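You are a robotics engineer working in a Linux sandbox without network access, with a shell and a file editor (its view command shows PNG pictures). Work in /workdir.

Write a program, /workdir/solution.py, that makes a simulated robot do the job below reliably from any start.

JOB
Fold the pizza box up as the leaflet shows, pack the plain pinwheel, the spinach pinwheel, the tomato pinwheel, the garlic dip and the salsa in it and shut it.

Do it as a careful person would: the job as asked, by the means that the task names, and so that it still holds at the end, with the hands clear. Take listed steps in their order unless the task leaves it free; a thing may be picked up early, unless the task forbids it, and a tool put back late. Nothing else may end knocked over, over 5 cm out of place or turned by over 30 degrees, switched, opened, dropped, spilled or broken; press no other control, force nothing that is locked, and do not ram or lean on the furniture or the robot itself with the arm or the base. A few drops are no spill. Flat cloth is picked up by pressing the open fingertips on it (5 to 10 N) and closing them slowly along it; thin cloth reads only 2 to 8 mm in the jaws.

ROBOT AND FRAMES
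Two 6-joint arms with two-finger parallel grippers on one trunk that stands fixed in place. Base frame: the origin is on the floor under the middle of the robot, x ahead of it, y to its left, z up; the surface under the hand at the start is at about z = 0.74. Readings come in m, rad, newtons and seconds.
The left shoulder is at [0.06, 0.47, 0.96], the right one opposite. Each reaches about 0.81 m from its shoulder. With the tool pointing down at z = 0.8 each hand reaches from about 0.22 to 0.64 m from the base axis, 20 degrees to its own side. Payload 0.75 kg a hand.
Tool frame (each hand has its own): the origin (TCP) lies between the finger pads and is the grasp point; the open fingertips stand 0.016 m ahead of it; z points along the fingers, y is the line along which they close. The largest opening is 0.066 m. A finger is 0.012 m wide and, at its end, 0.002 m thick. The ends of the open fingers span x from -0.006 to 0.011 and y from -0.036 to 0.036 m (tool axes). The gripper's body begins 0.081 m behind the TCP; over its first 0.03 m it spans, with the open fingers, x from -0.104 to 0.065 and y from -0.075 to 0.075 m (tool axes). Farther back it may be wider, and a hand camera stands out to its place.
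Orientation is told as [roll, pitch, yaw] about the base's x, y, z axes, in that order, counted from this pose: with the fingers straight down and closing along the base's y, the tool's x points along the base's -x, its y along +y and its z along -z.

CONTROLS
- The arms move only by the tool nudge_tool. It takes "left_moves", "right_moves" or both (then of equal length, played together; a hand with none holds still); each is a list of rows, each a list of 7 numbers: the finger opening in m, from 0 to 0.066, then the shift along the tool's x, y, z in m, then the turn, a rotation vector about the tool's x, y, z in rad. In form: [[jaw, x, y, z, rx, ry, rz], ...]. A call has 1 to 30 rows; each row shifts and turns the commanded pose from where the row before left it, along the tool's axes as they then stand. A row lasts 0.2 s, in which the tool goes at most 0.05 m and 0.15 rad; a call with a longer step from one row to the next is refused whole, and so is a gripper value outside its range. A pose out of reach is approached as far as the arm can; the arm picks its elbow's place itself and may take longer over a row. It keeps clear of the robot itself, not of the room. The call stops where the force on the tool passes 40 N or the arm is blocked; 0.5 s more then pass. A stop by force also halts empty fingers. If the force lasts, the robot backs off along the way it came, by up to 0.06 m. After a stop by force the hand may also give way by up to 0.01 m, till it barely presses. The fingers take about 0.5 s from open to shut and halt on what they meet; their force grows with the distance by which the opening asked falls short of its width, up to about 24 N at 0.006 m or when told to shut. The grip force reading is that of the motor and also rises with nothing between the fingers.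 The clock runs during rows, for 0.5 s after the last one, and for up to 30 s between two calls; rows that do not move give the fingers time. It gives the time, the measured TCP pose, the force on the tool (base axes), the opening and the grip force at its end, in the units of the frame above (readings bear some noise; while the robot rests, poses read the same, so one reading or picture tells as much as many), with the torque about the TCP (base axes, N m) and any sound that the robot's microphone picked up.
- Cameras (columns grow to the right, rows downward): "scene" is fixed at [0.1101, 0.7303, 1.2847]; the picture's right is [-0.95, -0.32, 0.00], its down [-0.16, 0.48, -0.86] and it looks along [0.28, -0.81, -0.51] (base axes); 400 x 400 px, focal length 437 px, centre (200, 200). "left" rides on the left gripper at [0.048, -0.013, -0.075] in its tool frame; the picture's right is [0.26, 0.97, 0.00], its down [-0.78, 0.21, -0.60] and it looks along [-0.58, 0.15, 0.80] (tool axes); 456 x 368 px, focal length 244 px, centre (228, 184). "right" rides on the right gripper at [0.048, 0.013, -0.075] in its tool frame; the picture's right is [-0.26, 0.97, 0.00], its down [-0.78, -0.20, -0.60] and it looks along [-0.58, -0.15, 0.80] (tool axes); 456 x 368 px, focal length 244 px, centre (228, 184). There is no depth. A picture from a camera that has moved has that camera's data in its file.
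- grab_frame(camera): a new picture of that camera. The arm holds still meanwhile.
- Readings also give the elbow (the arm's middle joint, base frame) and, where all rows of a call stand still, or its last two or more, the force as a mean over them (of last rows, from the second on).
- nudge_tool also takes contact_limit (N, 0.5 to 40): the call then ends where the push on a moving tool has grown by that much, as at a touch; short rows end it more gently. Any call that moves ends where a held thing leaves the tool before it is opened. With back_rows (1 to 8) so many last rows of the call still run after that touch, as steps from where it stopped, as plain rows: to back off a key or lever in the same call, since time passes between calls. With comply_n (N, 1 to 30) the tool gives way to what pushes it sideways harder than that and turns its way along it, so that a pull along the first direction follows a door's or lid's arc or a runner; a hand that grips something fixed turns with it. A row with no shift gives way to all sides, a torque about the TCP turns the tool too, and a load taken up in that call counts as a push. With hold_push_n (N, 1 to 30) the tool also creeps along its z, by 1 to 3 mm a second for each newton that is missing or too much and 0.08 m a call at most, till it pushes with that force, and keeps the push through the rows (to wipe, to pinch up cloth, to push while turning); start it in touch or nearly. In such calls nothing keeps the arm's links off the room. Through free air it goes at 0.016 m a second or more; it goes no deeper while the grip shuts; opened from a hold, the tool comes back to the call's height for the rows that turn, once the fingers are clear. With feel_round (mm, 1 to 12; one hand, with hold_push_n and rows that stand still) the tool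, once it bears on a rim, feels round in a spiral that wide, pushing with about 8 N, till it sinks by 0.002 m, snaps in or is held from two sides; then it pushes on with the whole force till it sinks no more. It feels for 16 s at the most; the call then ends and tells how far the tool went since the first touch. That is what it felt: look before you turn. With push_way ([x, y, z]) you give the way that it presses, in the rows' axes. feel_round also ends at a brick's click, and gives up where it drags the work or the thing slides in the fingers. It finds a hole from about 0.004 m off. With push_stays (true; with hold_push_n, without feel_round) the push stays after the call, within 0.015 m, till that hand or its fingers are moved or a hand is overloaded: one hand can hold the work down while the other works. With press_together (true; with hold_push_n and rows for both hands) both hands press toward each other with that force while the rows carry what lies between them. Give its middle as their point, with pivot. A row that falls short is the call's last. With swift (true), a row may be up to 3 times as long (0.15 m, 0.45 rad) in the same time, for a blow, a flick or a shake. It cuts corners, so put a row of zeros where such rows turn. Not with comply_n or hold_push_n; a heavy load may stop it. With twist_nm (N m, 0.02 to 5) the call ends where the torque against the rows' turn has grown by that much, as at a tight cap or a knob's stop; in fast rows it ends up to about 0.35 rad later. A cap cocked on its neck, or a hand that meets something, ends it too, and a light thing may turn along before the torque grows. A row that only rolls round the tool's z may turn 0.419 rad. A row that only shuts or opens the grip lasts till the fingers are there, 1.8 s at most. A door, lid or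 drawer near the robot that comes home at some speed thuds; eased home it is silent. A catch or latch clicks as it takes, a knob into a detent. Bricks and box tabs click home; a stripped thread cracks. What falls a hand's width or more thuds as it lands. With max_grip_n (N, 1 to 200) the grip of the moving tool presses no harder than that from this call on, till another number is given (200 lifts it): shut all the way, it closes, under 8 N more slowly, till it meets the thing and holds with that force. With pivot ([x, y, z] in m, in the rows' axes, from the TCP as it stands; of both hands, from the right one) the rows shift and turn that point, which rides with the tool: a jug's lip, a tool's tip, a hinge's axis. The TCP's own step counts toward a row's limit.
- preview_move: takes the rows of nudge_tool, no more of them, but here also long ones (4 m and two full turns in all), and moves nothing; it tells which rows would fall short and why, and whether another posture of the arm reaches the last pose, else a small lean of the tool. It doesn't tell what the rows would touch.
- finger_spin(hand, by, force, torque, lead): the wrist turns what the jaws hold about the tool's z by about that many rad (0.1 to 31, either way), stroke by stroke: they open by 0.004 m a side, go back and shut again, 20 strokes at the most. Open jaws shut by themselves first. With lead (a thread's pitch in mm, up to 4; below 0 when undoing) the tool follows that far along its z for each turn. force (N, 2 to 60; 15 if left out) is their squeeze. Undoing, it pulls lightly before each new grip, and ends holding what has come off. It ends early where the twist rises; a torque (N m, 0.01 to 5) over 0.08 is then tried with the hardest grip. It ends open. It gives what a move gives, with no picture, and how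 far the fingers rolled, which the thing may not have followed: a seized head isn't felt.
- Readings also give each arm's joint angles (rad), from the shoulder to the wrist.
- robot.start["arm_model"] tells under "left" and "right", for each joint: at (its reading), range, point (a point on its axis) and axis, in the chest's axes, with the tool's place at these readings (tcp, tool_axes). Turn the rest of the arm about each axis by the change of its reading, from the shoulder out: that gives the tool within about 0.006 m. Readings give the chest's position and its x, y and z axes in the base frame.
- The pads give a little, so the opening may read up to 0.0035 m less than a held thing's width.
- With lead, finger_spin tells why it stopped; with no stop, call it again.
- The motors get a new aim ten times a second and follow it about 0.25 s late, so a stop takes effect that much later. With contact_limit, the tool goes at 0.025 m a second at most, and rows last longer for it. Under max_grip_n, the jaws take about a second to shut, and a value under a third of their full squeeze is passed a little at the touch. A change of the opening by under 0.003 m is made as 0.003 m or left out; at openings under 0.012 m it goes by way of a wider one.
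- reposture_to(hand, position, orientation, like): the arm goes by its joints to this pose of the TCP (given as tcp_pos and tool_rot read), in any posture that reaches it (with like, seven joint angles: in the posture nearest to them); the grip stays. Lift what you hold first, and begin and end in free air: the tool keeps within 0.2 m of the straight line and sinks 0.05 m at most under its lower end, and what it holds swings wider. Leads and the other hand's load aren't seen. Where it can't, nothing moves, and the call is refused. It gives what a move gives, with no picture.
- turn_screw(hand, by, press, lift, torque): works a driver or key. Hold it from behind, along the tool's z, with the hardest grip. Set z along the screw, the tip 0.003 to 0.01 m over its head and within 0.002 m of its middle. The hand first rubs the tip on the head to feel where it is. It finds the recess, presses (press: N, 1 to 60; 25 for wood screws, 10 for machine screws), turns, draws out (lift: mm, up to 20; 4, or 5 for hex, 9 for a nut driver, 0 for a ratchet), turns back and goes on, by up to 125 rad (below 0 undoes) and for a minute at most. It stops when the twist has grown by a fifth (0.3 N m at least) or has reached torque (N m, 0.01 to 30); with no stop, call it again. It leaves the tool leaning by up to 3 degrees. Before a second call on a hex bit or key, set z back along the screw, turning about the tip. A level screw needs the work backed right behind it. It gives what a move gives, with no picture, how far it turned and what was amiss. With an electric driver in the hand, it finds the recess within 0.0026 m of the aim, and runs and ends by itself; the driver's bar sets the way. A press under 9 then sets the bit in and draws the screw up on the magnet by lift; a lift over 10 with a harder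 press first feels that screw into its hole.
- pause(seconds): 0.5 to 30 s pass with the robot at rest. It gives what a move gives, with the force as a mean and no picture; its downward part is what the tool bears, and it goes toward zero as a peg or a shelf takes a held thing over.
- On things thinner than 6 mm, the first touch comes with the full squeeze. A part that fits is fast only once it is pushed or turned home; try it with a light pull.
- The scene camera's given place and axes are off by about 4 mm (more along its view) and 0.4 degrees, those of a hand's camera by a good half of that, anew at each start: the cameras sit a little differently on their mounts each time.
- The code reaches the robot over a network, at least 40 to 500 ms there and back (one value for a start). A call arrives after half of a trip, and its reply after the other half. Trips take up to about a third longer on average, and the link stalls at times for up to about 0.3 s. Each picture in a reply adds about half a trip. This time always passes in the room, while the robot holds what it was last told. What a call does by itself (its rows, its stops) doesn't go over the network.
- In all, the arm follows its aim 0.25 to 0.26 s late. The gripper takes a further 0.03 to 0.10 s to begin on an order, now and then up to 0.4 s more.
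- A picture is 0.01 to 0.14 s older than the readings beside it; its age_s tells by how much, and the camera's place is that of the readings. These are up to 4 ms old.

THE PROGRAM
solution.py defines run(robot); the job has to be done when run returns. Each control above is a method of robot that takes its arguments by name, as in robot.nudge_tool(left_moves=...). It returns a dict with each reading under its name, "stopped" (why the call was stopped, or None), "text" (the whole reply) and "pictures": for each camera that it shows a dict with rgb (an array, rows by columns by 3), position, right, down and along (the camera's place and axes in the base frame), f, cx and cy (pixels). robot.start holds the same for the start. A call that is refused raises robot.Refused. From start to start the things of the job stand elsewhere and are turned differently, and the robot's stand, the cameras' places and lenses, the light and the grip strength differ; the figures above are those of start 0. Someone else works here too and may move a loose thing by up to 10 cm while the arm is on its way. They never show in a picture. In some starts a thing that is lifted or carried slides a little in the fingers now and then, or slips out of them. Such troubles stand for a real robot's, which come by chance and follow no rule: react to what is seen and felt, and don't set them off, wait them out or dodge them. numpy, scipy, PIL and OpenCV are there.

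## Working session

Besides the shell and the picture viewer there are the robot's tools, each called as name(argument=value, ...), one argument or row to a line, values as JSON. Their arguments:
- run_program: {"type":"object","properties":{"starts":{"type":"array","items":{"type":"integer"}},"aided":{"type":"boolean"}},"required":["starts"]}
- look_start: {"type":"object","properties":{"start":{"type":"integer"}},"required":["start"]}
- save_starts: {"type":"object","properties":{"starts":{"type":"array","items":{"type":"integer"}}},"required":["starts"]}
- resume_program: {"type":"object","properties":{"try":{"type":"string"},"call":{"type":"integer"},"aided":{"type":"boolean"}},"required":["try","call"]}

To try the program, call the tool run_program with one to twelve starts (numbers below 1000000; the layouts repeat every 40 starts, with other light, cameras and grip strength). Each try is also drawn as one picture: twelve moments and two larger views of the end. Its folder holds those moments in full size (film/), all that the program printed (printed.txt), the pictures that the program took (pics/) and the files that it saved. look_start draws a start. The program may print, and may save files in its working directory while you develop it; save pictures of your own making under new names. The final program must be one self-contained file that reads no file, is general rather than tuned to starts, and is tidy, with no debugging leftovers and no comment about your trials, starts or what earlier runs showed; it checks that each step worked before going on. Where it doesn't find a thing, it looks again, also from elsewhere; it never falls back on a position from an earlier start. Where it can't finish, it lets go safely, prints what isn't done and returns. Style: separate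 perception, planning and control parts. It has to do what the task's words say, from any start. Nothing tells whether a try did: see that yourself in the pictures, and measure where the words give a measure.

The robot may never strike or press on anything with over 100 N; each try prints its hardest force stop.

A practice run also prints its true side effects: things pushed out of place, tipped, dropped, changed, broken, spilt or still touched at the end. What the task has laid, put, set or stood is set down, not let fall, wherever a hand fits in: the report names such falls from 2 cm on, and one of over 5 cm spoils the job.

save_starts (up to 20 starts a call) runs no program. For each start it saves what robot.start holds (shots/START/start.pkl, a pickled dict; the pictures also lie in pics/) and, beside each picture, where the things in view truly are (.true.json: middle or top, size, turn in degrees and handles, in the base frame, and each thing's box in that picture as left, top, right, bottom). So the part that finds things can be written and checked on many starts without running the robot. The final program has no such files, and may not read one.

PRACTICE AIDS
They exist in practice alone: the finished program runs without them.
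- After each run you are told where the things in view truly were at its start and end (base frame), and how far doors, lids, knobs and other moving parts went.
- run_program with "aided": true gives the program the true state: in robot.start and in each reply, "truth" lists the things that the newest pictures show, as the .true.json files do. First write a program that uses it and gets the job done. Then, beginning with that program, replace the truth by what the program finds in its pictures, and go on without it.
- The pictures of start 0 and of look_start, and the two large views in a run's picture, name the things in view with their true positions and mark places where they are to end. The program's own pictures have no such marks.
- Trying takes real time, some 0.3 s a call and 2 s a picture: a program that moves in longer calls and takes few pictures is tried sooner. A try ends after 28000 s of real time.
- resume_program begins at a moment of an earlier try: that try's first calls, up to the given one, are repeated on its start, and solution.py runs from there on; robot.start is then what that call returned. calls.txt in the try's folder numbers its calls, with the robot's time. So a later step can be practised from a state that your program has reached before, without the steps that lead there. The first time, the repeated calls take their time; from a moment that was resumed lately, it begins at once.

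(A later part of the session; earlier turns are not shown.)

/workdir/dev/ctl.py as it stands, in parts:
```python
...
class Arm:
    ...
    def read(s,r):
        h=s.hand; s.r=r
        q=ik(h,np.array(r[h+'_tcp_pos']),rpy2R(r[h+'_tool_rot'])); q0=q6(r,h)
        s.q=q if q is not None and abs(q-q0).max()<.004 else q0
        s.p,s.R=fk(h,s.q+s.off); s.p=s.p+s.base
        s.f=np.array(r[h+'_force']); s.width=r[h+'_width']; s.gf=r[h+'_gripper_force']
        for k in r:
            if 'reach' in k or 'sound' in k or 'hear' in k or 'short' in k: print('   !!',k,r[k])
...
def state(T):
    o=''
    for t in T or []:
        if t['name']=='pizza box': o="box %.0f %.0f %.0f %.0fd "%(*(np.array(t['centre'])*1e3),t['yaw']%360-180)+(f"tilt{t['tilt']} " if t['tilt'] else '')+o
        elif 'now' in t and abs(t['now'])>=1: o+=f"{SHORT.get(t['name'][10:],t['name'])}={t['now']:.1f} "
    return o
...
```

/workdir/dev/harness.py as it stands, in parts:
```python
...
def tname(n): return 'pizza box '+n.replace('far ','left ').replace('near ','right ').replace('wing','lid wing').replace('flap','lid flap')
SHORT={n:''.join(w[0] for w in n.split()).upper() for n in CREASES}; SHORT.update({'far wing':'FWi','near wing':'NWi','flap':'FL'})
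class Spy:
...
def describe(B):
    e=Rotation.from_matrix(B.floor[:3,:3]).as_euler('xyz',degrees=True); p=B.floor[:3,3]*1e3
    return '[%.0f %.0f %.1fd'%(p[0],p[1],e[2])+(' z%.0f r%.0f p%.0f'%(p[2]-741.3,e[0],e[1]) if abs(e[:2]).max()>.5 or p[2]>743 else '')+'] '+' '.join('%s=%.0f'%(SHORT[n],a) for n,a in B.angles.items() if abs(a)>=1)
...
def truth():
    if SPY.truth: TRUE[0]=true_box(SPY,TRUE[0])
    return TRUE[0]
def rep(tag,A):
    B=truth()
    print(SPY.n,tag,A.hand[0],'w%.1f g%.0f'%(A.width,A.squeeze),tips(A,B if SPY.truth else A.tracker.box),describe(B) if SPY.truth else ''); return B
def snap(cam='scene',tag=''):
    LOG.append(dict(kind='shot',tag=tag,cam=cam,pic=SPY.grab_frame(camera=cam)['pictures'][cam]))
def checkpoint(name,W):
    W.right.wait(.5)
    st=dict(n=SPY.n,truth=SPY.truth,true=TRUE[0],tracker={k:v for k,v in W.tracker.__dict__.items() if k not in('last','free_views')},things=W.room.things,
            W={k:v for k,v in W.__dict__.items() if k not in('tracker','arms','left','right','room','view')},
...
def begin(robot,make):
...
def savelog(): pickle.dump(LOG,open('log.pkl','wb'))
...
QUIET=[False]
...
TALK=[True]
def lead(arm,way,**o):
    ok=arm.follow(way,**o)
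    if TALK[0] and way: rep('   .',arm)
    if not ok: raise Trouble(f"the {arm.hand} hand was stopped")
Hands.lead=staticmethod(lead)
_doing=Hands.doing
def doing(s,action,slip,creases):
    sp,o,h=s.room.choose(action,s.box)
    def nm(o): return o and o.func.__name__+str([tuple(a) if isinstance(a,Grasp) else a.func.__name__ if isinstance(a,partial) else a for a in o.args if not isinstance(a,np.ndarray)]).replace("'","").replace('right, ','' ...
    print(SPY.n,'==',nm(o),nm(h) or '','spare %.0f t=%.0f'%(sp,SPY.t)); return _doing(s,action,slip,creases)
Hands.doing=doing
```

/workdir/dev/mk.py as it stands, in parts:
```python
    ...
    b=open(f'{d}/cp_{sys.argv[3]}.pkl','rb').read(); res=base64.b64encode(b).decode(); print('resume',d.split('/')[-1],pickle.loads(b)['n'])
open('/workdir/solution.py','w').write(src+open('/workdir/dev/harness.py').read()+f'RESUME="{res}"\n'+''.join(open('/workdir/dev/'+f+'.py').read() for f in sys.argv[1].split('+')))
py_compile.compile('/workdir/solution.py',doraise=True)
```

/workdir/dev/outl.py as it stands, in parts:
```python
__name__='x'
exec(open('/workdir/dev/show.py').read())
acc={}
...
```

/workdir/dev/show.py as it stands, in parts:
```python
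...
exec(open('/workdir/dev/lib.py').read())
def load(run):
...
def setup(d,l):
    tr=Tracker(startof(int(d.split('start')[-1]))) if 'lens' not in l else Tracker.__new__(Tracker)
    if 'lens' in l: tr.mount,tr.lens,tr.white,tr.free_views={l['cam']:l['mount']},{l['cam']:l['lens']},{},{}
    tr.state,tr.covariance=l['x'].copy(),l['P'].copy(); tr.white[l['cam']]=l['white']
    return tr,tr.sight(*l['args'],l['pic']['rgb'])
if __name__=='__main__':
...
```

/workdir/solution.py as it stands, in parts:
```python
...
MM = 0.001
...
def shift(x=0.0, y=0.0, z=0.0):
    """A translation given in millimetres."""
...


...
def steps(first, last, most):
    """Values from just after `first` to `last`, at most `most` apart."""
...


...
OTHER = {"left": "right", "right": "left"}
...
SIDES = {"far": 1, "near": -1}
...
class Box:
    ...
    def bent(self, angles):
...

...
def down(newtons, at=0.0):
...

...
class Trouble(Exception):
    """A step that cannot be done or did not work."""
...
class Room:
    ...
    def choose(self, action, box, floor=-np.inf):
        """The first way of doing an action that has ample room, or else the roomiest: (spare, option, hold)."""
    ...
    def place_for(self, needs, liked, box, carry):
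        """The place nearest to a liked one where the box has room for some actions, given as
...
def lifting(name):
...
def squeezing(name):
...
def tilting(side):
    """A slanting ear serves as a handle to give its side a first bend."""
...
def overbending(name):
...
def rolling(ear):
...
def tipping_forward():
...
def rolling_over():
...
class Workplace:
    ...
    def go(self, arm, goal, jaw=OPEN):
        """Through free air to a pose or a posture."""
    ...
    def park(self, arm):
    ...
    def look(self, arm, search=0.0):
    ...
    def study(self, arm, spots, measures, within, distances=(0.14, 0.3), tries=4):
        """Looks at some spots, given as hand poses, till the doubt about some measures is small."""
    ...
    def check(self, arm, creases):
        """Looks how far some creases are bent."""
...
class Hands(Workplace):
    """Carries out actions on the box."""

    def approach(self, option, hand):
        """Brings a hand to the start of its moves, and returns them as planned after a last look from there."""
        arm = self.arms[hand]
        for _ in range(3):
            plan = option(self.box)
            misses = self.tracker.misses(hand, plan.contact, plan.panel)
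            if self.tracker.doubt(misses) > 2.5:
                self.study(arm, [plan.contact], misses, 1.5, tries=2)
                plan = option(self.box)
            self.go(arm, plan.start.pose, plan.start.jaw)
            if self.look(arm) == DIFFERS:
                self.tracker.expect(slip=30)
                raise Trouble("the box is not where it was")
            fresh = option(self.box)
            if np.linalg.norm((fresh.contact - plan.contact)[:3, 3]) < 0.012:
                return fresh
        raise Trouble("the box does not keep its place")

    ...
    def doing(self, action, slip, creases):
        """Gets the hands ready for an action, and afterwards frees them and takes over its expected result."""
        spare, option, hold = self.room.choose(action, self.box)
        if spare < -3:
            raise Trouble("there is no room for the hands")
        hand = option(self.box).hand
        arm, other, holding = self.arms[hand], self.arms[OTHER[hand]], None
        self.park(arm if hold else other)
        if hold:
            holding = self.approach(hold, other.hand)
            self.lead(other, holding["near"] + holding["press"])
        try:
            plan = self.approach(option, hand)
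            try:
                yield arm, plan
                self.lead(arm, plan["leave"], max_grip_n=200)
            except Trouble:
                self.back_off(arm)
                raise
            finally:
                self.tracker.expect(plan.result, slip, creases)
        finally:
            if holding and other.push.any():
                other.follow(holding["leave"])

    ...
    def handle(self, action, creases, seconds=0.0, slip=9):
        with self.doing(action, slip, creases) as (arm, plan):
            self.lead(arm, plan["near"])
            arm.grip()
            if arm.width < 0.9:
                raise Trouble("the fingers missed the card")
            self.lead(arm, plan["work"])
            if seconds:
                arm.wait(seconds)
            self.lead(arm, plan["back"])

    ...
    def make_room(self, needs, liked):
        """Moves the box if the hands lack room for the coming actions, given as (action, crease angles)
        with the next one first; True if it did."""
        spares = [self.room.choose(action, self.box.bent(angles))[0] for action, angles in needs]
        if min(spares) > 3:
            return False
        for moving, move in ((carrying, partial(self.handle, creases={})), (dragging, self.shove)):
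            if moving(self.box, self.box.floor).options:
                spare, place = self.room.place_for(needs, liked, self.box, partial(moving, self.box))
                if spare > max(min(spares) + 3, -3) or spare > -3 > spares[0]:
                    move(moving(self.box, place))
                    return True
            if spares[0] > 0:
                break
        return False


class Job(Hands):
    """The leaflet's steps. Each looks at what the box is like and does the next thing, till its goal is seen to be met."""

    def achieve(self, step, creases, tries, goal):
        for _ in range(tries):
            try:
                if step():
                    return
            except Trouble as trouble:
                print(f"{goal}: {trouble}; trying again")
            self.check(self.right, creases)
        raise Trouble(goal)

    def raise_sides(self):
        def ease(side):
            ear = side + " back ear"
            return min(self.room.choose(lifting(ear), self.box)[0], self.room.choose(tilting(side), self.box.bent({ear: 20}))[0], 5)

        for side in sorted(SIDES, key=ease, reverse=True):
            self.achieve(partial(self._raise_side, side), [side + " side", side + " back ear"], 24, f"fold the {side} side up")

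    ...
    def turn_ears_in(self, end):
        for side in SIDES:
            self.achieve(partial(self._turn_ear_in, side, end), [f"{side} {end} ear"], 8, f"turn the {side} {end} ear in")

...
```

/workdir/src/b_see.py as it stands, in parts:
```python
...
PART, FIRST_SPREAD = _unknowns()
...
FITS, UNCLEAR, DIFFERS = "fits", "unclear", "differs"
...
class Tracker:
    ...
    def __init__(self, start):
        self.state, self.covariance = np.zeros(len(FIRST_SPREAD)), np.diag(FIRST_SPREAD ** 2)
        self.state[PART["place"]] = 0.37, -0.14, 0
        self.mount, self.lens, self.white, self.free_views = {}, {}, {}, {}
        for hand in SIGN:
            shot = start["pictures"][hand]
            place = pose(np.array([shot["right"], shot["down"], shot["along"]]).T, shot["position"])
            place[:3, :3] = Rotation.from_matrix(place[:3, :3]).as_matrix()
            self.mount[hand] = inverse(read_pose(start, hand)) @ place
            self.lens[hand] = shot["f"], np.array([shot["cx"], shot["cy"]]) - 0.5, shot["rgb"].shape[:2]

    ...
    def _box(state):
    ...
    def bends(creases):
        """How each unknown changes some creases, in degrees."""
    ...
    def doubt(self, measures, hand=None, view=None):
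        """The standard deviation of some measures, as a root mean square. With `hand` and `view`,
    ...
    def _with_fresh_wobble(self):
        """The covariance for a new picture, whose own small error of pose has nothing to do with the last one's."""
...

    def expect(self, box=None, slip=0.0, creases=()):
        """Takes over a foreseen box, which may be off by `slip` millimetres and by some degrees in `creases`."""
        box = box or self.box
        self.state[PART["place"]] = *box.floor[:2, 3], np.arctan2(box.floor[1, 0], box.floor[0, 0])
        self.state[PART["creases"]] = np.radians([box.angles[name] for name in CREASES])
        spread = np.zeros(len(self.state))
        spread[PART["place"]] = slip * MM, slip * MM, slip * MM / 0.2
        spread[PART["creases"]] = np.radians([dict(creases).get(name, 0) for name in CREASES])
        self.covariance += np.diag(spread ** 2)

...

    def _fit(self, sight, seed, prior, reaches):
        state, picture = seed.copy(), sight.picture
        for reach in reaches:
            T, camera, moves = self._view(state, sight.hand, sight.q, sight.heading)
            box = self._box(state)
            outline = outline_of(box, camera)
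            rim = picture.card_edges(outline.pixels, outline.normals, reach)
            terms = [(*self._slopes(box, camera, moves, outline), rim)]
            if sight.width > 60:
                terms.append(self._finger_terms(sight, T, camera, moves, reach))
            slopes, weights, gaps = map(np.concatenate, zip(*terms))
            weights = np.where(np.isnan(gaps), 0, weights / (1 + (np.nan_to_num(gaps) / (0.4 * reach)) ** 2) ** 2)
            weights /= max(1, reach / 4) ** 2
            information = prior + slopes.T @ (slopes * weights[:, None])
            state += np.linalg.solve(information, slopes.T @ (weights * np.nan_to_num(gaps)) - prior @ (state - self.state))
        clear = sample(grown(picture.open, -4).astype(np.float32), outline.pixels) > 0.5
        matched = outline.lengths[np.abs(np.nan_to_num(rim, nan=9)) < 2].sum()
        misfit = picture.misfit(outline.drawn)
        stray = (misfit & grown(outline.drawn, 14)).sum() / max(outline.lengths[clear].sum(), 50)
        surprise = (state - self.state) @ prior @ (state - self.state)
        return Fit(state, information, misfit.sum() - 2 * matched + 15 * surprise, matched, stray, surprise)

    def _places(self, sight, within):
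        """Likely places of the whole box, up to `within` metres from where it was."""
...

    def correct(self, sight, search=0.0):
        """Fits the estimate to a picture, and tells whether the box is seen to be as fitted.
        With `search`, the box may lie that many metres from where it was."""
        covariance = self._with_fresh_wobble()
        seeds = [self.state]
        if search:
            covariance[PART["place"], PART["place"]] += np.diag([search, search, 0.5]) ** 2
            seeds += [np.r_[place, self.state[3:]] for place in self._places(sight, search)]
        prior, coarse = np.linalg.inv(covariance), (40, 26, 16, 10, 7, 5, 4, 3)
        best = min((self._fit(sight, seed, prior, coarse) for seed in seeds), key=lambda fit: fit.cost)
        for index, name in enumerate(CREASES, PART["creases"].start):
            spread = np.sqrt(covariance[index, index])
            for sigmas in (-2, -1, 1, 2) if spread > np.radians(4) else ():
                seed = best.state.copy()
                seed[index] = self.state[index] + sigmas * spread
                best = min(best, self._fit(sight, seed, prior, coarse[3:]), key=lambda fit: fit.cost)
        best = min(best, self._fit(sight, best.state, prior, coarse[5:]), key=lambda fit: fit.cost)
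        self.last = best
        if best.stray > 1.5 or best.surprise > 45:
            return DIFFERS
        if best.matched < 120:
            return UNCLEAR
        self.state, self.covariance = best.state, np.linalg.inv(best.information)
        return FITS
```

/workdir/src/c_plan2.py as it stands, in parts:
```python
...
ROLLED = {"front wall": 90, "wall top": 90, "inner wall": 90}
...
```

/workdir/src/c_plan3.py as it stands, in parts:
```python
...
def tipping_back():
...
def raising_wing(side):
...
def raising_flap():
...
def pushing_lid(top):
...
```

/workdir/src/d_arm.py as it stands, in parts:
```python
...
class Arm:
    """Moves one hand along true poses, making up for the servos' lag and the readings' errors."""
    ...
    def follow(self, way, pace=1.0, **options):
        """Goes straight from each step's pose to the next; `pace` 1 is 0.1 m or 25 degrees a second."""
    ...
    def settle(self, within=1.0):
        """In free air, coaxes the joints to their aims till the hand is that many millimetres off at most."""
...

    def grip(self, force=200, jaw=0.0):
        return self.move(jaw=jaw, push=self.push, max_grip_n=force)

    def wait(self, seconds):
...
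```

View /workdir/start0/pics/000_scene.png

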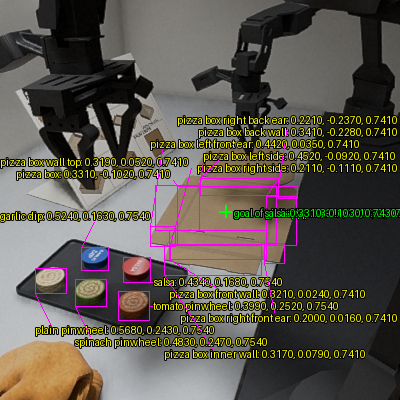

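```bash
cd /workdir && ls runs | tail -8 && cat runs/046_start4/printed.txt | cut -c1-200 && ls runs/046_start4 runs/046_start4/film && python3 -c "
import json
t=json.load(open('shots/4/pics/000_scene.true.json'))
for x in (t if isinstance(t,list) else t.get('things',t)):
    print(x)
" | cut -c1-330 | head -40
```

```text
039_start9
040_start9
041_start9
042_start4
043_start4
044_start4
045_start4
046_start4
[np.float64(-24.363796554683134), np.float64(12.960324752043634)]
201 == handling[(far side, 27, 0, 1, 0, 84), slide]  spare 14 t=516
203   #0 r fits m275 s0.0 z6 err -3 5 0.4d 
204    . r w13.9 g0 (104 7 27.2) (90 6 28.6) [345 -194 -1.8d] FS=82 FFE=85 FBE=-3 FWi=1 NS=83 NFE=83 NBE=-2 NWi=1
206    . r w1.8 g33 (95 7 28.9) [385 -167 0.0d] FS=84 FFE=85 FBE=-3 FWi=1 NS=83 NFE=82 NBE=-2 NWi=1
207    . r w27.9 g0 (116 7 81.9) (89 7 84.8) [385 -167 -0.0d] FS=84 FFE=85 FBE=-3 FWi=1 NS=83 NFE=82 NBE=-2 NWi=1
209   #1 r fits m245 s0.0 z1 err -2 2 1.5d NFE=82+3~1
209 == handling[(near side, 30, 65, 1, 35, None), tip] hold_down[left, 0, 135, 30, 100, 14] spare 14 t=533
214   #2 l fits m257 s0.3 z3 err -2 2 1.2d NFE=82+3~1
215    . l w14.0 g0 (-16 134 6.5) (-2 136 6.9) [385 -168 0.0d] FS=84 FFE=85 FBE=-3 FWi=1 NS=83 NFE=82 NBE=-2 NWi=1
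217   #3 r fits m390 s0.0 z17 err -4 3 0.6d NFE=82+3~1
218    . r w13.9 g0 (-108 -64 30.1) (-94 -64 32.0) [385 -168 0.0d] FS=84 FFE=85 FBE=-3 FWi=1 NS=83 NFE=82 NBE=-2 NWi=1
220    . r w1.8 g33 (-104 -64 34.1) [386 -115 0.4d z89 r-60 p-0] FW=61 WT=1 BW=-3 FS=84 FFE=84 FBE=-3 FWi=1 NS=82 NFE=84 NBE=-2 NWi=1
223    . r w1.8 g33 (-104 -64 30.1) [386 -153 0.1d z53 r-31 p0] FW=31 WT=1 BW=-3 FS=84 FFE=84 FBE=-3 FWi=1 NS=82 NFE=82 NBE=-2 NWi=1
224    . l w14.0 g0 (-25 126 108.9) (-12 128 110.3) [386 -152 -0.1d z53 r-31 p0] FW=31 WT=1 BW=-3 FS=84 FFE=84 FBE=-3 FWi=1 NS=82 NFE=82 NBE=-2 NWi=1
225    . r w1.8 g33 (-103 -65 30.3) [383 -167 0.9d] FW=31 WT=1 FS=84 FFE=84 FBE=-3 FWi=1 NS=82 NFE=82 NBE=-2 NWi=1
226    . r w27.9 g0 (-122 -95 72.8) (-95 -96 76.4) [383 -166 0.7d] FW=31 FS=84 FFE=84 FBE=-3 FWi=1 NS=82 NFE=82 NBE=-2 NWi=1
228   #5 r fits m420 s0.0 z0 err -4 3 0.6d NFE=82+4~1
checkpoint c 229 t=593
229 == roll_over[40, -1, 15] hold_down[30, -35, 34, -90, 66.0] spare 13 t=593
233   #6 r fits m279 s1.2 z2 err -3 3 0.8d NFE=82+4~1
234    . r w65.9 g0 (61 -29 8.7) (-5 -33 7.0) [383 -166 0.8d] FW=31 FS=84 FFE=84 FBE=-3 FWi=1 NS=82 NFE=82 NBE=-2 NWi=1
237   #7 l fits m202 s0.0 z1 err -4 4 0.4d NFE=82+4~1
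238    . l w4.1 g0 (-49 186 36.1) (-49 189 33.4) [383 -166 0.9d] FW=32 WT=1 FS=83 FFE=84 FBE=-3 FWi=1 NS=82 NFE=82 NBE=-2 NWi=1
239    . l w4.1 g0 (-52 137 81.8) (-52 140 79.2) [383 -166 0.8d] FW=65 WT=5 IW=4 FS=83 FFE=85 FBE=-3 FWi=1 NS=81 NFE=84 NBE=-2 NWi=1
240    . l w39.3 g0 (-49 85 83.6) (-49 116 60.4) [383 -166 0.8d] FW=93 WT=17 IW=12 FS=82 FFE=111 FBE=-3 FWi=1 NS=80 NFE=106 NBE=-2 NWi=1
241    . l w45.2 g1 (-49 72 73.2) (-49 110 49.4) [383 -166 0.9d] FW=93 WT=43 IW=12 FS=82 FFE=113 FBE=-3 FWi=1 NS=80 NFE=108 NBE=-2 NWi=1
243    . l w44.7 g0 (-49 68 61.4) (-49 108 42.9) [383 -167 0.9d] FW=92 WT=50 IW=30 FS=82 FFE=109 FBE=-3 FWi=1 NS=81 NFE=105 NBE=-2 NWi=1
244    . l w34.7 g7 (-49 67 55.9) (-49 101 47.5) [384 -167 0.9d] FW=92 WT=40 IW=54 FS=82 FFE=104 FBE=-3 FWi=1 NS=82 NFE=104 NBE=-2 NWi=1
245    . l w28.8 g26 (-49 72 51.0) (-49 101 48.3) [384 -167 0.9d] FW=91 WT=14 IW=95 FS=83 FFE=97 FBE=-3 FWi=1 NS=83 NFE=97 NBE=-2 NWi=1
246    . l w15.1 g27 (-48 86 45.8) (-48 101 45.3) [384 -167 0.8d] FW=91 WT=34 IW=109 FS=85 FFE=91 FBE=-3 FWi=1 NS=85 NFE=91 NBE=-2 NWi=1
247 grip l w14.0 g23 (-48 87 45.8) (-48 101 45.3) [384 -167 0.8d] FW=91 WT=35 IW=112 FS=86 FFE=91 FBE=-3 FWi=1 NS=86 NFE=91 NBE=-2 NWi=1
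249    . l w29.5 g0 (-70 85 94.7) (-70 114 94.7) [384 -167 0.8d] FW=52 WT=25 IW=60 FS=84 FFE=85 FBE=-3 FWi=1 NS=84 NFE=83 NBE=-2 NWi=1
254   #10 r diff m138 s3.8 z1 err -4 2 -0.2d FW=51+41~3 WT=25+65~4 IW=60+30~4 NFE=82+3~1
255   #11 r diff* m284 s3.5 z1 err -13 52 1.5d FW=51+41~3 WT=25+65~4 IW=60+30~4 NFE=82+3~1
257   #12 r diff* m549 s1.6 z2 err -5 3 0.5d FW=51+42~3 WT=25+65~4 IW=60+30~4 NFE=82+3~1
259   #13 r fits* m518 s0.1 z1 err -4 1 0.4d FW=51+39~1 WT=25+65~4 IW=60+30~4 NFE=82+3~1
261   #14 r diff m78 s7.1 z0 err -4 1 0.5d FW=51+40~1 WT=25+65~4 IW=60+30~4 NFE=82+3~1
262   #15 r fits* m327 s0.7 z1 err -4 34 0.3d FW=51+40~1 WT=25+65~4 IW=60+30~4
264   #16 r fits m561 s0.6 z9 err -5 33 0.2d FW=51+39~1 WT=25+65~4 IW=60+30~4
checkpoint d 266 t=678
runs/046_start4:
calls.txt
cp_c.pkl
cp_d.pkl
film
film.png
log.pkl
pics
printed.txt
solution.py

runs/046_start4/film:
00_95s.png
01_119s.png
02_147s.png
03_194s.png
04_234s.png
05_281s.png
06_330s.png
07_389s.png
08_460s.png
09_568s.png
10_634s.png
11_678s.png
{'name': 'pizza box', 'centre': [0.362, -0.012, 0.741], 'size': [0.193, 0.203, 0.003], 'yaw': -179.0, 'tilt': 0, 'foot_top_z': [0.74, 0.743], 'box': [159, 201, 245, 238]}
{'name': 'plain pinwheel', 'centre': [0.312, 0.239, 0.754], 'size': [0.05, 0.05, 0.02], 'yaw': 93.0, 'tilt': 0, 'foot_top_z': [0.744, 0.764], 'box': [162, 251, 181, 267]}
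{'name': 'pizza box inside', 'top': [0.362, -0.014, 0.743], 'size': [0.166, 0.166], 'yaw': -179.0}
{'name': 'spinach pinwheel', 'centre': [0.397, 0.243, 0.754], 'size': [0.05, 0.05, 0.02], 'yaw': 163.0, 'tilt': 0, 'foot_top_z': [0.744, 0.764], 'box': [136, 244, 154, 259]}
{'name': 'tomato pinwheel', 'centre': [0.482, 0.247, 0.754], 'size': [0.05, 0.05, 0.02], 'yaw': -127.0, 'tilt': 0, 'foot_top_z': [0.744, 0.764], 'box': [111, 237, 129, 251]}
{'name': 'garlic dip', 'centre': [0.348, 0.323, 0.754], 'size': [0.049, 0.049, 0.02], 'yaw': -87.0, 'tilt': 0, 'foot_top_z': [0.744, 0.764], 'box': [133, 261, 152, 278]}
{'name': 'salsa', 'centre': [0.438, 0.327, 0.754], 'size': [0.049, 0.049, 0.02], 'yaw': -87.0, 'tilt': 0, 'foot_top_z': [0.744, 0.764], 'box': [105, 253, 123, 269]}
{'name': 'pizza box front wall', 'centre': [0.36, 0.114, 0.741], 'moves': 'turns', 'axis': [1.0, 0.02, 0.0], 'pivot': [0.361, 0.089, 0.741], 'now': -0.0, 'shut_open': [90.0, 0.0], 'box': [149, 227, 196, 246]}
{'name': 'pizza box right side', 'centre': [0.241, -0.015, 0.741], 'moves': 'turns', 'axis': [-0.02, 1.0, 0.0], 'pivot': [0.266, -0.014, 0.741], 'now': 0.0, 'shut_open': [90.0, 0.0], 'box': [227, 215, 248, 233]}
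{'name': 'pizza box wall top', 'centre': [0.36, 0.142, 0.741], 'moves': 'turns', 'axis': [1.0, 0.02, 0.0], 'pivot': [0.36, 0.138, 0.741], 'now': -0.0, 'shut_open': [90.0, 0.0], 'box': [149, 234, 192, 247]}
{'name': 'pizza box left side', 'centre': [0.484, -0.01, 0.741], 'moves': 'turns', 'axis': [0.02, -1.0, 0.0], 'pivot': [0.459, -0.011, 0.741], 'now': 0.0, 'shut_open': [90.0, 0.0], 'box': [146, 199, 191, 227]}
{'name': 'pizza box back wall', 'centre': [0.365, -0.139, 0.741], 'moves': 'turns', 'axis': [-1.0, -0.02, 0.0], 'pivot': [0.364, -0.114, 0.741], 'now': -0.0, 'shut_open': [90.0, 0.0], 'box': [193, 196, 251, 214]}
{'name': 'pizza box inner wall', 'centre': [0.359, 0.169, 0.741], 'handles': [[0.359, 0.185, 0.741]], 'moves': 'turns', 'axis': [1.0, 0.02, 0.0], 'pivot': [0.36, 0.145, 0.741], 'now': 0.0, 'shut_open': [90.0, 0.0], 'box': [141, 235, 192, 255]}
{'name': 'pizza box left front ear', 'centre': [0.481, 0.117, 0.741], 'handles': [[0.471, 0.14, 0.741]], 'moves': 'turns', 'axis': [1.0, 0.02, 0.0], 'pivot': [0.482, 0.088, 0.741], 'now': -0.0, 'shut_open': [90.0, 0.0], 'box': [138, 223, 158, 235]}
{'name': 'pizza box left back ear', 'centre': [0.485, -0.136, 0.741], 'handles': [[0.476, -0.157, 0.741]], 'moves': 'turns', 'axis': [-1.0, -0.02, 0.0], 'pivot': [0.486, -0.109, 0.741], 'now': 0.0, 'shut_open': [90.0, 0.0], 'box': [180, 193, 199, 202]}
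{'name': 'small orange t-shirt', 'centre': [0.422, 0.568, 0.772], 'corners': [[0.323, 0.603, 0.742], [0.493, 0.469, 0.743], [0.523, 0.517, 0.744], [0.375, 0.686, 0.748]], 'top_z': 0.851, 'own_corners': [[0.501, 0.573, 0.741], [0.429, 0.565, 0.741], [0.373, 0.667, 0.741], [0.477, 0.491, 0.741]], 'lies_open': 0.2, 'neck': [0.338, 
```

```bash
cd /workdir && python3 -c "
import json
t=json.load(open('shots/4/pics/000_scene.true.json'))
for x in (t if isinstance(t,list) else t.get('things',t)):
    if any(k in x['name'] for k in ('lid','right front','right back','tray')): print(x)
" | cut -c1-330; python3 dev/show.py 46 3 1 4r 8r 9r 10r 13r 17r
```

```text
(no output)
```

View /workdir/tmp/m.png

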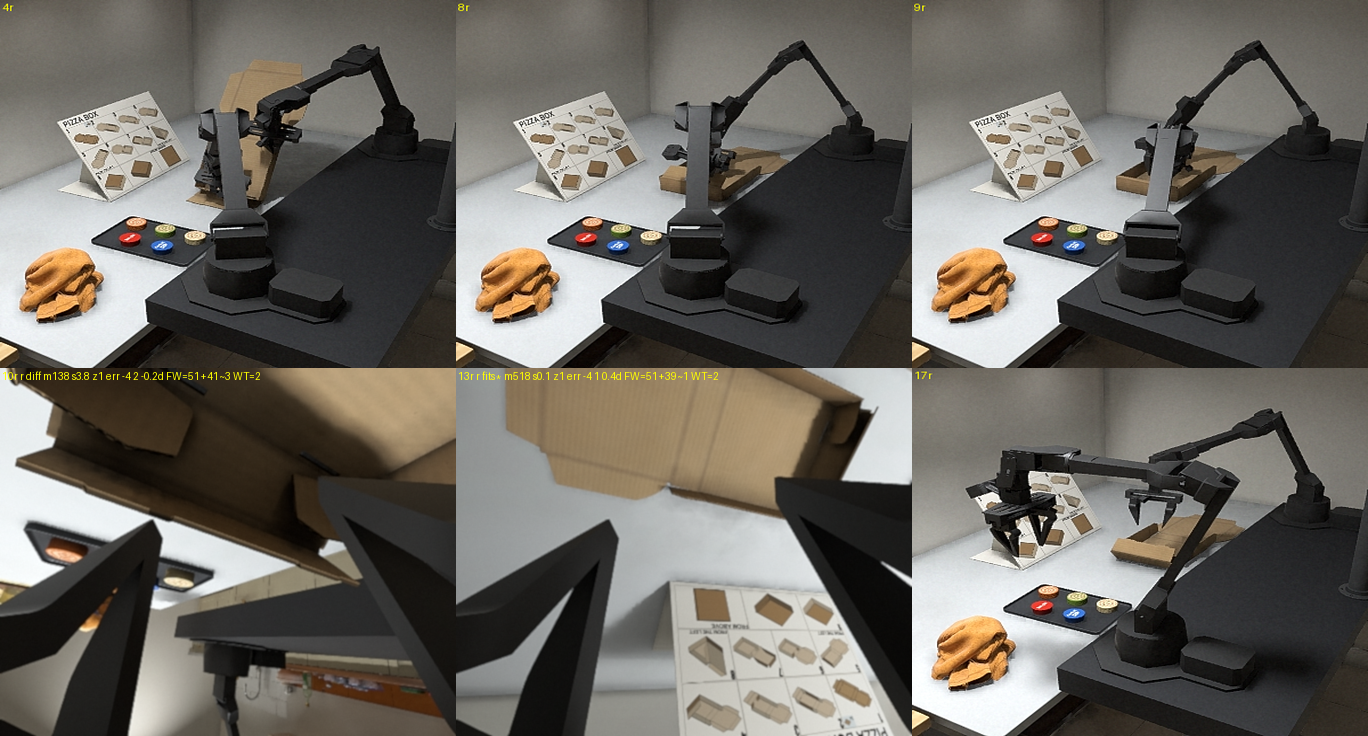

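```bash
cd /workdir && python3 - <<'EOF'
import re
def sub(path,old,new):
    s=open(path).read(); assert s.count(old)==1,(path,old,s.count(old)); open(path,'w').write(s.replace(old,new))
# tracker: rival shapes
p='src/b_see.py'
sub(p,'''        self.mount, self.lens, self.white, self.free_views = {}, {}, {}, {}
''','''        self.mount, self.lens, self.white, self.free_views, self.rival = {}, {}, {}, {}, {}
''')
sub(p,'''    def expect(self, box=None, slip=0.0, creases=()):
        """Takes over a foreseen box, which may be off by `slip` millimetres and by some degrees in `creases`."""
        box = box or self.box
''','''    def expect(self, box=None, slip=0.0, creases=(), or_else=()):
        """Takes over a foreseen box, which may be off by `slip` millimetres and by some degrees in `creases`.
        If the action has failed, some creases will rather have about the angles `or_else`."""
        box, self.rival = box or self.box, {**self.rival, **dict(or_else)}
''')
sub(p,'''    def _fit(self, sight, seed, prior, reaches):''','''    def _fit(self, sight, seed, mean, prior, reaches):''')
sub(p,'''- prior @ (state - self.state))
        clear''','''- prior @ (state - mean))
        clear''')
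sub(p,'''surprise = (state - self.state) @ prior @ (state - self.state)''','''surprise = (state - mean) @ prior @ (state - mean)''')
s=open(p).read(); i=s.index('    def correct(self, sight, search=0.0):')
s=s[:i]+'''    def _best_fit(self, sight, mean, covariance, places):
        prior, coarse = np.linalg.inv(covariance), (40, 26, 16, 10, 7, 5, 4, 3)

        def better(best, seed, reaches):
            return min(best, self._fit(sight, seed, mean, prior, reaches), key=lambda fit: fit.cost)

        best = self._fit(sight, mean, mean, prior, coarse)
        for place in places:
            best = better(best, np.r_[place, mean[3:]], coarse)
        for index in range(PART["creases"].start, PART["creases"].stop):
            spread = np.sqrt(covariance[index, index])
            for sigmas in (-2, -1, 1, 2) if spread > np.radians(4) else ():
                seed = best.state.copy()
                seed[index] = mean[index] + sigmas * spread
                best = better(best, seed, coarse[3:])
        return better(best, best.state, coarse[5:])

    def correct(self, sight, search=0.0):
        """Fits the estimate to a picture, and tells whether the box is seen to be as fitted.
        With `search`, the box may lie that many metres from where it was."""
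        covariance = self._with_fresh_wobble()
        covariance[PART["place"], PART["place"]] += np.diag([search, search, 0.5 * bool(search)]) ** 2
        places = self._places(sight, search) if search else []
        fits = [self._best_fit(sight, self.state, covariance, places)]
        if self.rival:
            mean, chosen = self.state.copy(), np.radians(self.bends(self.rival))
            mean += chosen.T @ (np.radians(list(self.rival.values())) - chosen @ mean)
            fits.append(self._best_fit(sight, mean, covariance + chosen.T @ chosen * np.radians(14) ** 2, places))
        best, *others = sorted(fits, key=lambda fit: fit.cost)
        self.last = best
        if best.stray > 1.5 or best.surprise > 45:
            return DIFFERS
        if best.matched < 120 or any(other.cost < best.cost + 250 and np.abs(other.state - best.state).max() > 0.15
                                     for other in others):
            return UNCLEAR
        self.state, self.covariance, self.rival = best.state, np.linalg.inv(best.information), {}
        return FITS
'''
open(p,'w').write(s)
sub('src/d_arm.py','''    def grip(self''','''    def bear(self, most, at=0.0):
        """Presses down harder, by `most` newtons at most, till the hand is as low as it was aimed.
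        Tells the push that it has added and the millimetres that still lack."""
        added = 0.0
        while True:
            lacking = (self.pose - self.aim)[2, 3] / MM
            more = min(most - added, 1.3 * lacking)
            if more < 1 or not self.move(push=self.push + down(more, at)):
                return down(added, at), lacking
            added += more

    def grip(self''')
EOF
cat > src/f_job.py <<'EOF'


# ======================================================================================
# THE JOB
# ======================================================================================

class Hands(Workplace):
    """Carries out actions on the box."""

    holding = None

    def approach(self, option, hand):
        """Brings a hand to the start of its moves, and returns them as planned after a last look from there."""
        arm = self.arms[hand]
        for _ in range(3):
            plan = option(self.box)
            misses = self.tracker.misses(hand, plan.contact, plan.panel)
            if self.tracker.doubt(misses) > 2.5:
                self.study(arm, [plan.contact], misses, 1.5, tries=2)
                plan = option(self.box)
            self.go(arm, plan.start.pose, plan.start.jaw)
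            if self.look(arm) == DIFFERS:
                self.tracker.expect(slip=30)
                raise Trouble("the box is not where it was")
            fresh = option(self.box)
            if np.linalg.norm((fresh.contact - plan.contact)[:3, 3]) < 0.012:
                return fresh
        raise Trouble("the box does not keep its place")

    @contextmanager
    def doing(self, action, slip, creases, or_else=()):
        """Gets the hands ready for an action, and afterwards frees them and takes over its expected result."""
        spare, option, hold = self.room.choose(action, self.box)
        if spare < -3:
            raise Trouble("there is no room for the hands")
        arm = self.arms[option(self.box).hand]
        other = self.arms[OTHER[arm.hand]]
        self.park(arm if hold else other)
        try:
            if hold:
                self.holding = self.approach(hold, other.hand)
                self.lead(other, self.holding["near"])
            plan = self.approach(option, arm.hand)
            try:
                yield arm, plan
                self.lead(arm, plan["leave"], max_grip_n=200)
            except Trouble:
                self.back_off(arm)
                raise
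            finally:
                self.tracker.expect(plan.result, slip, creases, or_else)
        finally:
            self.end_hold()

    def end_hold(self):
        holding, self.holding = self.holding, None
        if holding:
            self.arms[holding.hand].follow(holding["leave"])

    @staticmethod
    def lead(arm, way, **options):
        if not arm.follow(way, **options):
            raise Trouble(f"the {arm.hand} hand was stopped")

    def back_off(self, arm):
        arm.move(jaw=max(arm.width + 14, 24), max_grip_n=200)
        arm.move(arm.aim @ shift(z=-50))

    def pinch(self, arm, plan):
        self.lead(arm, plan["near"])
        arm.grip()
        if arm.width < 0.9:
            raise Trouble("the fingers missed the card")

    def lift(self, name):
        with self.doing(lifting(name), 6, {name: 9}) as (arm, plan):
            self.lead(arm, plan["near"])
            arm.settle(1.2 if self.box.angles[name] < 5 else 3)
            self.lead(arm, plan["press"])
            self.lead(arm, plan["shut"], max_grip_n=5 if "ear" in name else 8)
            self.lead(arm, plan["work"])

    def squeeze(self, name):
        with self.doing(squeezing(name), 8, {name: 10, name.replace("side", "back ear"): 6}) as (arm, plan):
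            self.lead(arm, plan["near"])
            self.lead(arm, plan["shut"], max_grip_n=200)
            arm.grip()
            self.lead(arm, plan["work"])

    def flatten(self, name, top):
        with self.doing(overbending(name, top), 9, {name: 5, name.replace("side", "back ear"): 14}) as (arm, plan):
            self.pinch(arm, plan)
            self.lead(arm, plan["work"])
            self.lead(arm, plan["press"], max_grip_n=8)
            arm.bear(8)
            arm.wait(10)
            self.lead(arm, plan["back"])

    def handle(self, action, creases, seconds=0.0, slip=9, or_else=()):
        with self.doing(action, slip, creases, or_else) as (arm, plan):
            self.pinch(arm, plan)
            self.lead(arm, plan["work"])
            if seconds:
                arm.wait(seconds)
            self.lead(arm, plan["back"])

    def tip_forward(self):
        with self.doing(tipping_forward(), 8, {"front wall": 8, "wall top": 2, "inner wall": 2}) as (arm, plan):
            self.pinch(arm, plan)
            self.lead(arm, plan["work"])
            arm.wait(10)
            half = len(plan["back"]) // 2
            self.lead(arm, plan["back"][:half])
            self.end_hold()
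            self.lead(arm, plan["back"][half:])

    def roll(self):
        sprung = {"front wall": 50, "wall top": 35, "inner wall": 45}
        with self.doing(rolling_over(), 4, dict.fromkeys(ROLLED, 1.5), sprung) as (arm, plan):
            self.lead(arm, plan["near"] + plan["work"])
            extra, lacking = arm.bear(12)
            if lacking > 6:
                raise Trouble("the inner wall does not come down")
            self.lead(arm, [step._replace(push=step.push + extra) for step in plan["shut"]])
            arm.grip()

    def push_lid(self, top):
        with self.doing(pushing_lid(top), 5, {"back wall": 7, "lid": 6}) as (arm, plan):
            self.lead(arm, plan["near"] + plan["work"])
            arm.wait(10)
            self.lead(arm, plan["back"])

    def shove(self, action):
        with self.doing(action, 15, {}) as (arm, plan):
            self.lead(arm, plan["near"])
            self.lead(arm, plan["work"], pace=0.7)

    def make_room(self, needs, liked):
        """Moves the box if the hands lack room for the coming actions, given as (action, crease angles)
        with the next one first; True if it did."""
        spares = [self.room.choose(action, self.box.bent(angles))[0] for action, angles in needs]
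        if min(spares) > 3:
            return False
        for moving, move in ((carrying, partial(self.handle, creases={})), (dragging, self.shove)):
            if moving(self.box, self.box.floor).options:
                spare, place = self.room.place_for(needs, liked, self.box, partial(moving, self.box))
                if spare > max(min(spares) + 3, -3) or spare > -3 > spares[0]:
                    move(moving(self.box, place))
                    return True
            if spares[0] > 0:
                break
        return False


class Job(Hands):
    """The leaflet's steps. Each looks at what the box is like and does the next thing, till its goal is seen to be met."""

    def __init__(self, robot):
        super().__init__(robot)
        self.overbend = {}

    def achieve(self, step, creases, tries, goal):
        for _ in range(tries):
            try:
                if step():
                    return
            except Trouble as trouble:
                print(f"{goal}: {trouble}; trying again")
            self.check(self.right, creases)
        raise Trouble(goal)

    def raise_sides(self):
        def ease(side):
            ear = side + " back ear"
            return min(self.room.choose(lifting(ear), self.box)[0], self.room.choose(tilting(side), self.box.bent({ear: 20}))[0], 5)

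        for side in sorted(SIDES, key=ease, reverse=True):
            self.achieve(partial(self._raise_side, side), [side + " side", side + " back ear"], 24, f"fold the {side} side up")

    def _raise_side(self, side):
        wall, ear = side + " side", side + " back ear"
        angle = self.box.angles[wall]
        if angle > 88.5:
            return True
        top = min(166, self.overbend[side] + (92 - angle) / 0.66) if side in self.overbend and angle > 75 else 154
        stages = [(lifting(ear), {}), (tilting(side), {ear: 20}), (lifting(wall), {wall: 20}),
                  (squeezing(wall), {wall: 32}), (overbending(wall, top), {wall: 62})]
        stage = 4 if angle > 48 else 3 if angle > 28 else 2 if angle > 12 else int(self.box.angles[ear] > 12)
        if self.make_room([(stages[stage][0], {})] + stages[stage + 1:], (0.37 - 0.02 * SIDES[side], -0.2, 0)):
            return False
        if stage in (0, 2):
            self.lift(wall if stage else ear)
        elif stage == 1:
            self.handle(tilting(side), {wall: 8, ear: 5}, 8)
        elif stage == 3:
            self.squeeze(wall)
        else:
            self.flatten(wall, top)
            self.overbend[side] = top

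    def turn_ears_in(self, end):
        for side in SIDES:
            self.achieve(partial(self._turn_ear_in, side, end), [f"{side} {end} ear"], 8, f"turn the {side} {end} ear in")

    def _turn_ear_in(self, side, end):
        ear = f"{side} {end} ear"
        if self.box.angles[ear] > 72:
            return True
        ears = [f"{side} {end} ear" for side in SIDES]
        liked = (0.36, -0.22, 0) if end == "front" else (0.38, -0.1, 0)
        if not self.make_room([(rolling(name), {}) for name in ears if self.box.angles[name] <= 72], liked):
            self.handle(rolling(ear), {ear: 6}, 3)

    def roll_front_wall(self):
        self.achieve(self._roll_front_wall, list(ROLLED), 10, "roll the front wall over")

    def _roll_front_wall(self):
        angles = self.box.angles
        if min(angles[name] for name in ROLLED) > 75 and not self.tracker.rival:
            return True
        flat = angles["front wall"] < 18
        needs = [(tipping_forward(), {}), (rolling_over(), {"front wall": 30})] if flat else [(rolling_over(), {})]
        if not self.tracker.rival and not self.make_room(needs, (0.38, -0.16, 0)):
            self.tip_forward() if flat else self.roll()

    def raise_lid_flaps(self):
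        for name, least in (("back wall", 25), ("far wing", 52), ("near wing", 52), ("flap", 72)):
            self.achieve(partial(self._raise_lid_part, name, least), [name], 6, f"fold the {name} up")

    def _raise_lid_part(self, name, least):
        if self.box.angles[name] > least:
            return True
        actions = {"back wall": tipping_back(), "far wing": raising_wing("far"), "near wing": raising_wing("near"),
                   "flap": raising_flap()}
        raised = {"back wall": max(35, self.box.angles["back wall"])}
        coming = list(actions)[list(actions).index(name) + 1:]
        needs = [(actions[name], {})] + [(actions[part], raised) for part in coming] + [(pushing_lid(20), raised)]
        if not self.make_room(needs, (0.38, -0.1, 0)):
            self.handle(actions[name], {name: 8, "back wall": 8 if name == "back wall" else 3, "lid": 3}, 8)

    def raise_back_wall(self):
        self.achieve(self._raise_back_wall, ["back wall", "lid"], 5, "fold the back wall up")

    def _raise_back_wall(self):
        if self.box.angles["back wall"] > 44:
            return True
        if not self.make_room([(pushing_lid(20), {})], (0.38, -0.1, 0)):
            self.push_lid(20)
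EOF
cat > dev/h5.py <<'EOF'
def run(robot):
    W=begin(robot,Job); QUIET[0]=True; TALK[0]=False
    def stage(name,f,*a):
        f(*a); rep('DONE '+name,W.right); checkpoint(name,W)
    try:
        stage('s',W.survey); stage('a',W.raise_sides); stage('b',W.turn_ears_in,'front')
        TALK[0]=True; QUIET[0]=False
        W.roll_front_wall=partial(W.achieve,W._roll_front_wall,list(ROLLED),5,'roll')
        f=W.roll_front_wall; del W.roll_front_wall
        stage('c',f); snap()
        stage('d',W.turn_ears_in,'back'); stage('e',W.raise_lid_flaps); snap(); stage('f',W.raise_back_wall); snap()
    except Trouble as t: print('TROUBLE',t)
    finally: savelog()
EOF
python3 - <<'EOF'
s=open('/workdir/dev/harness.py').read()
s=s.replace("def doing(s,action,slip,creases):","def doing(s,action,slip,creases,or_else=()):").replace("return _doing(s,action,slip,creases)","return _doing(s,action,slip,creases,or_else)")
s=s.replace("print(SPY.n,'==',nm(o),nm(h) or '','spare %.0f t=%.0f'%(sp,SPY.t));","print(SPY.n,'==',nm(o),nm(h) or '','spare %.0f t=%.0f'%(sp,SPY.t),describe(truth()) if SPY.truth and not TALK[0] else '');")
s+='''_bear=Arm.bear
def bear(s,*a):
    rep('  pre-bear',s); r=_bear(s,*a); rep('  bear +%.0fN lack %.1f'%(-r[0][0,2],r[1]),s); return r
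Arm.bear=bear
'''
open('/workdir/dev/harness.py','w').write(s)
s=open('/workdir/dev/show.py').read()
s=s.replace("tr.state,tr.covariance=","tr.rival={}; tr.state,tr.covariance="); open('/workdir/dev/show.py','w').write(s)
EOF
python3 dev/mk.py h5 && python3 -m pyflakes solution.py 2>/dev/null | head; python3 - <<'EOF'
exec(open('/workdir/dev/show.py').read().split("if __name__")[0])
d,L=load('46')
for k in (10,13,14,15,16):
    tr,si=setup(d,L[k]); tr.rival={"front wall": 50, "wall top": 35, "inner wall": 45}
    if k==16: tr.state[:3]=L[13]['x'][:3]
    t=time.time(); v=tr.correct(si); B=tr._box(tr.last.state); print(k,v,'%.1f %.0f'%(tr.last.stray,tr.last.surprise),[round(B.angles[n]) for n in ROLLED],B.floor[:2,3]*1e3,'%.1fs'%(time.time()-t))
EOF
```

```text
10 differs 1.5 0 [50, 35, 49] [ 380.6 -163.6] 0.3s
13 unclear 0.1 2 [90, 90, 90] [ 380.1 -166.1] 0.3s
14 fits 0.0 1 [48, 38, 52] [ 380.7 -166. ] 0.3s
15 fits 0.5 3 [46, 26, 31] [ 380.9 -166.3] 0.3s
16 fits 0.0 2 [52, 33, 54] [ 379.7 -162.8] 0.4s
```

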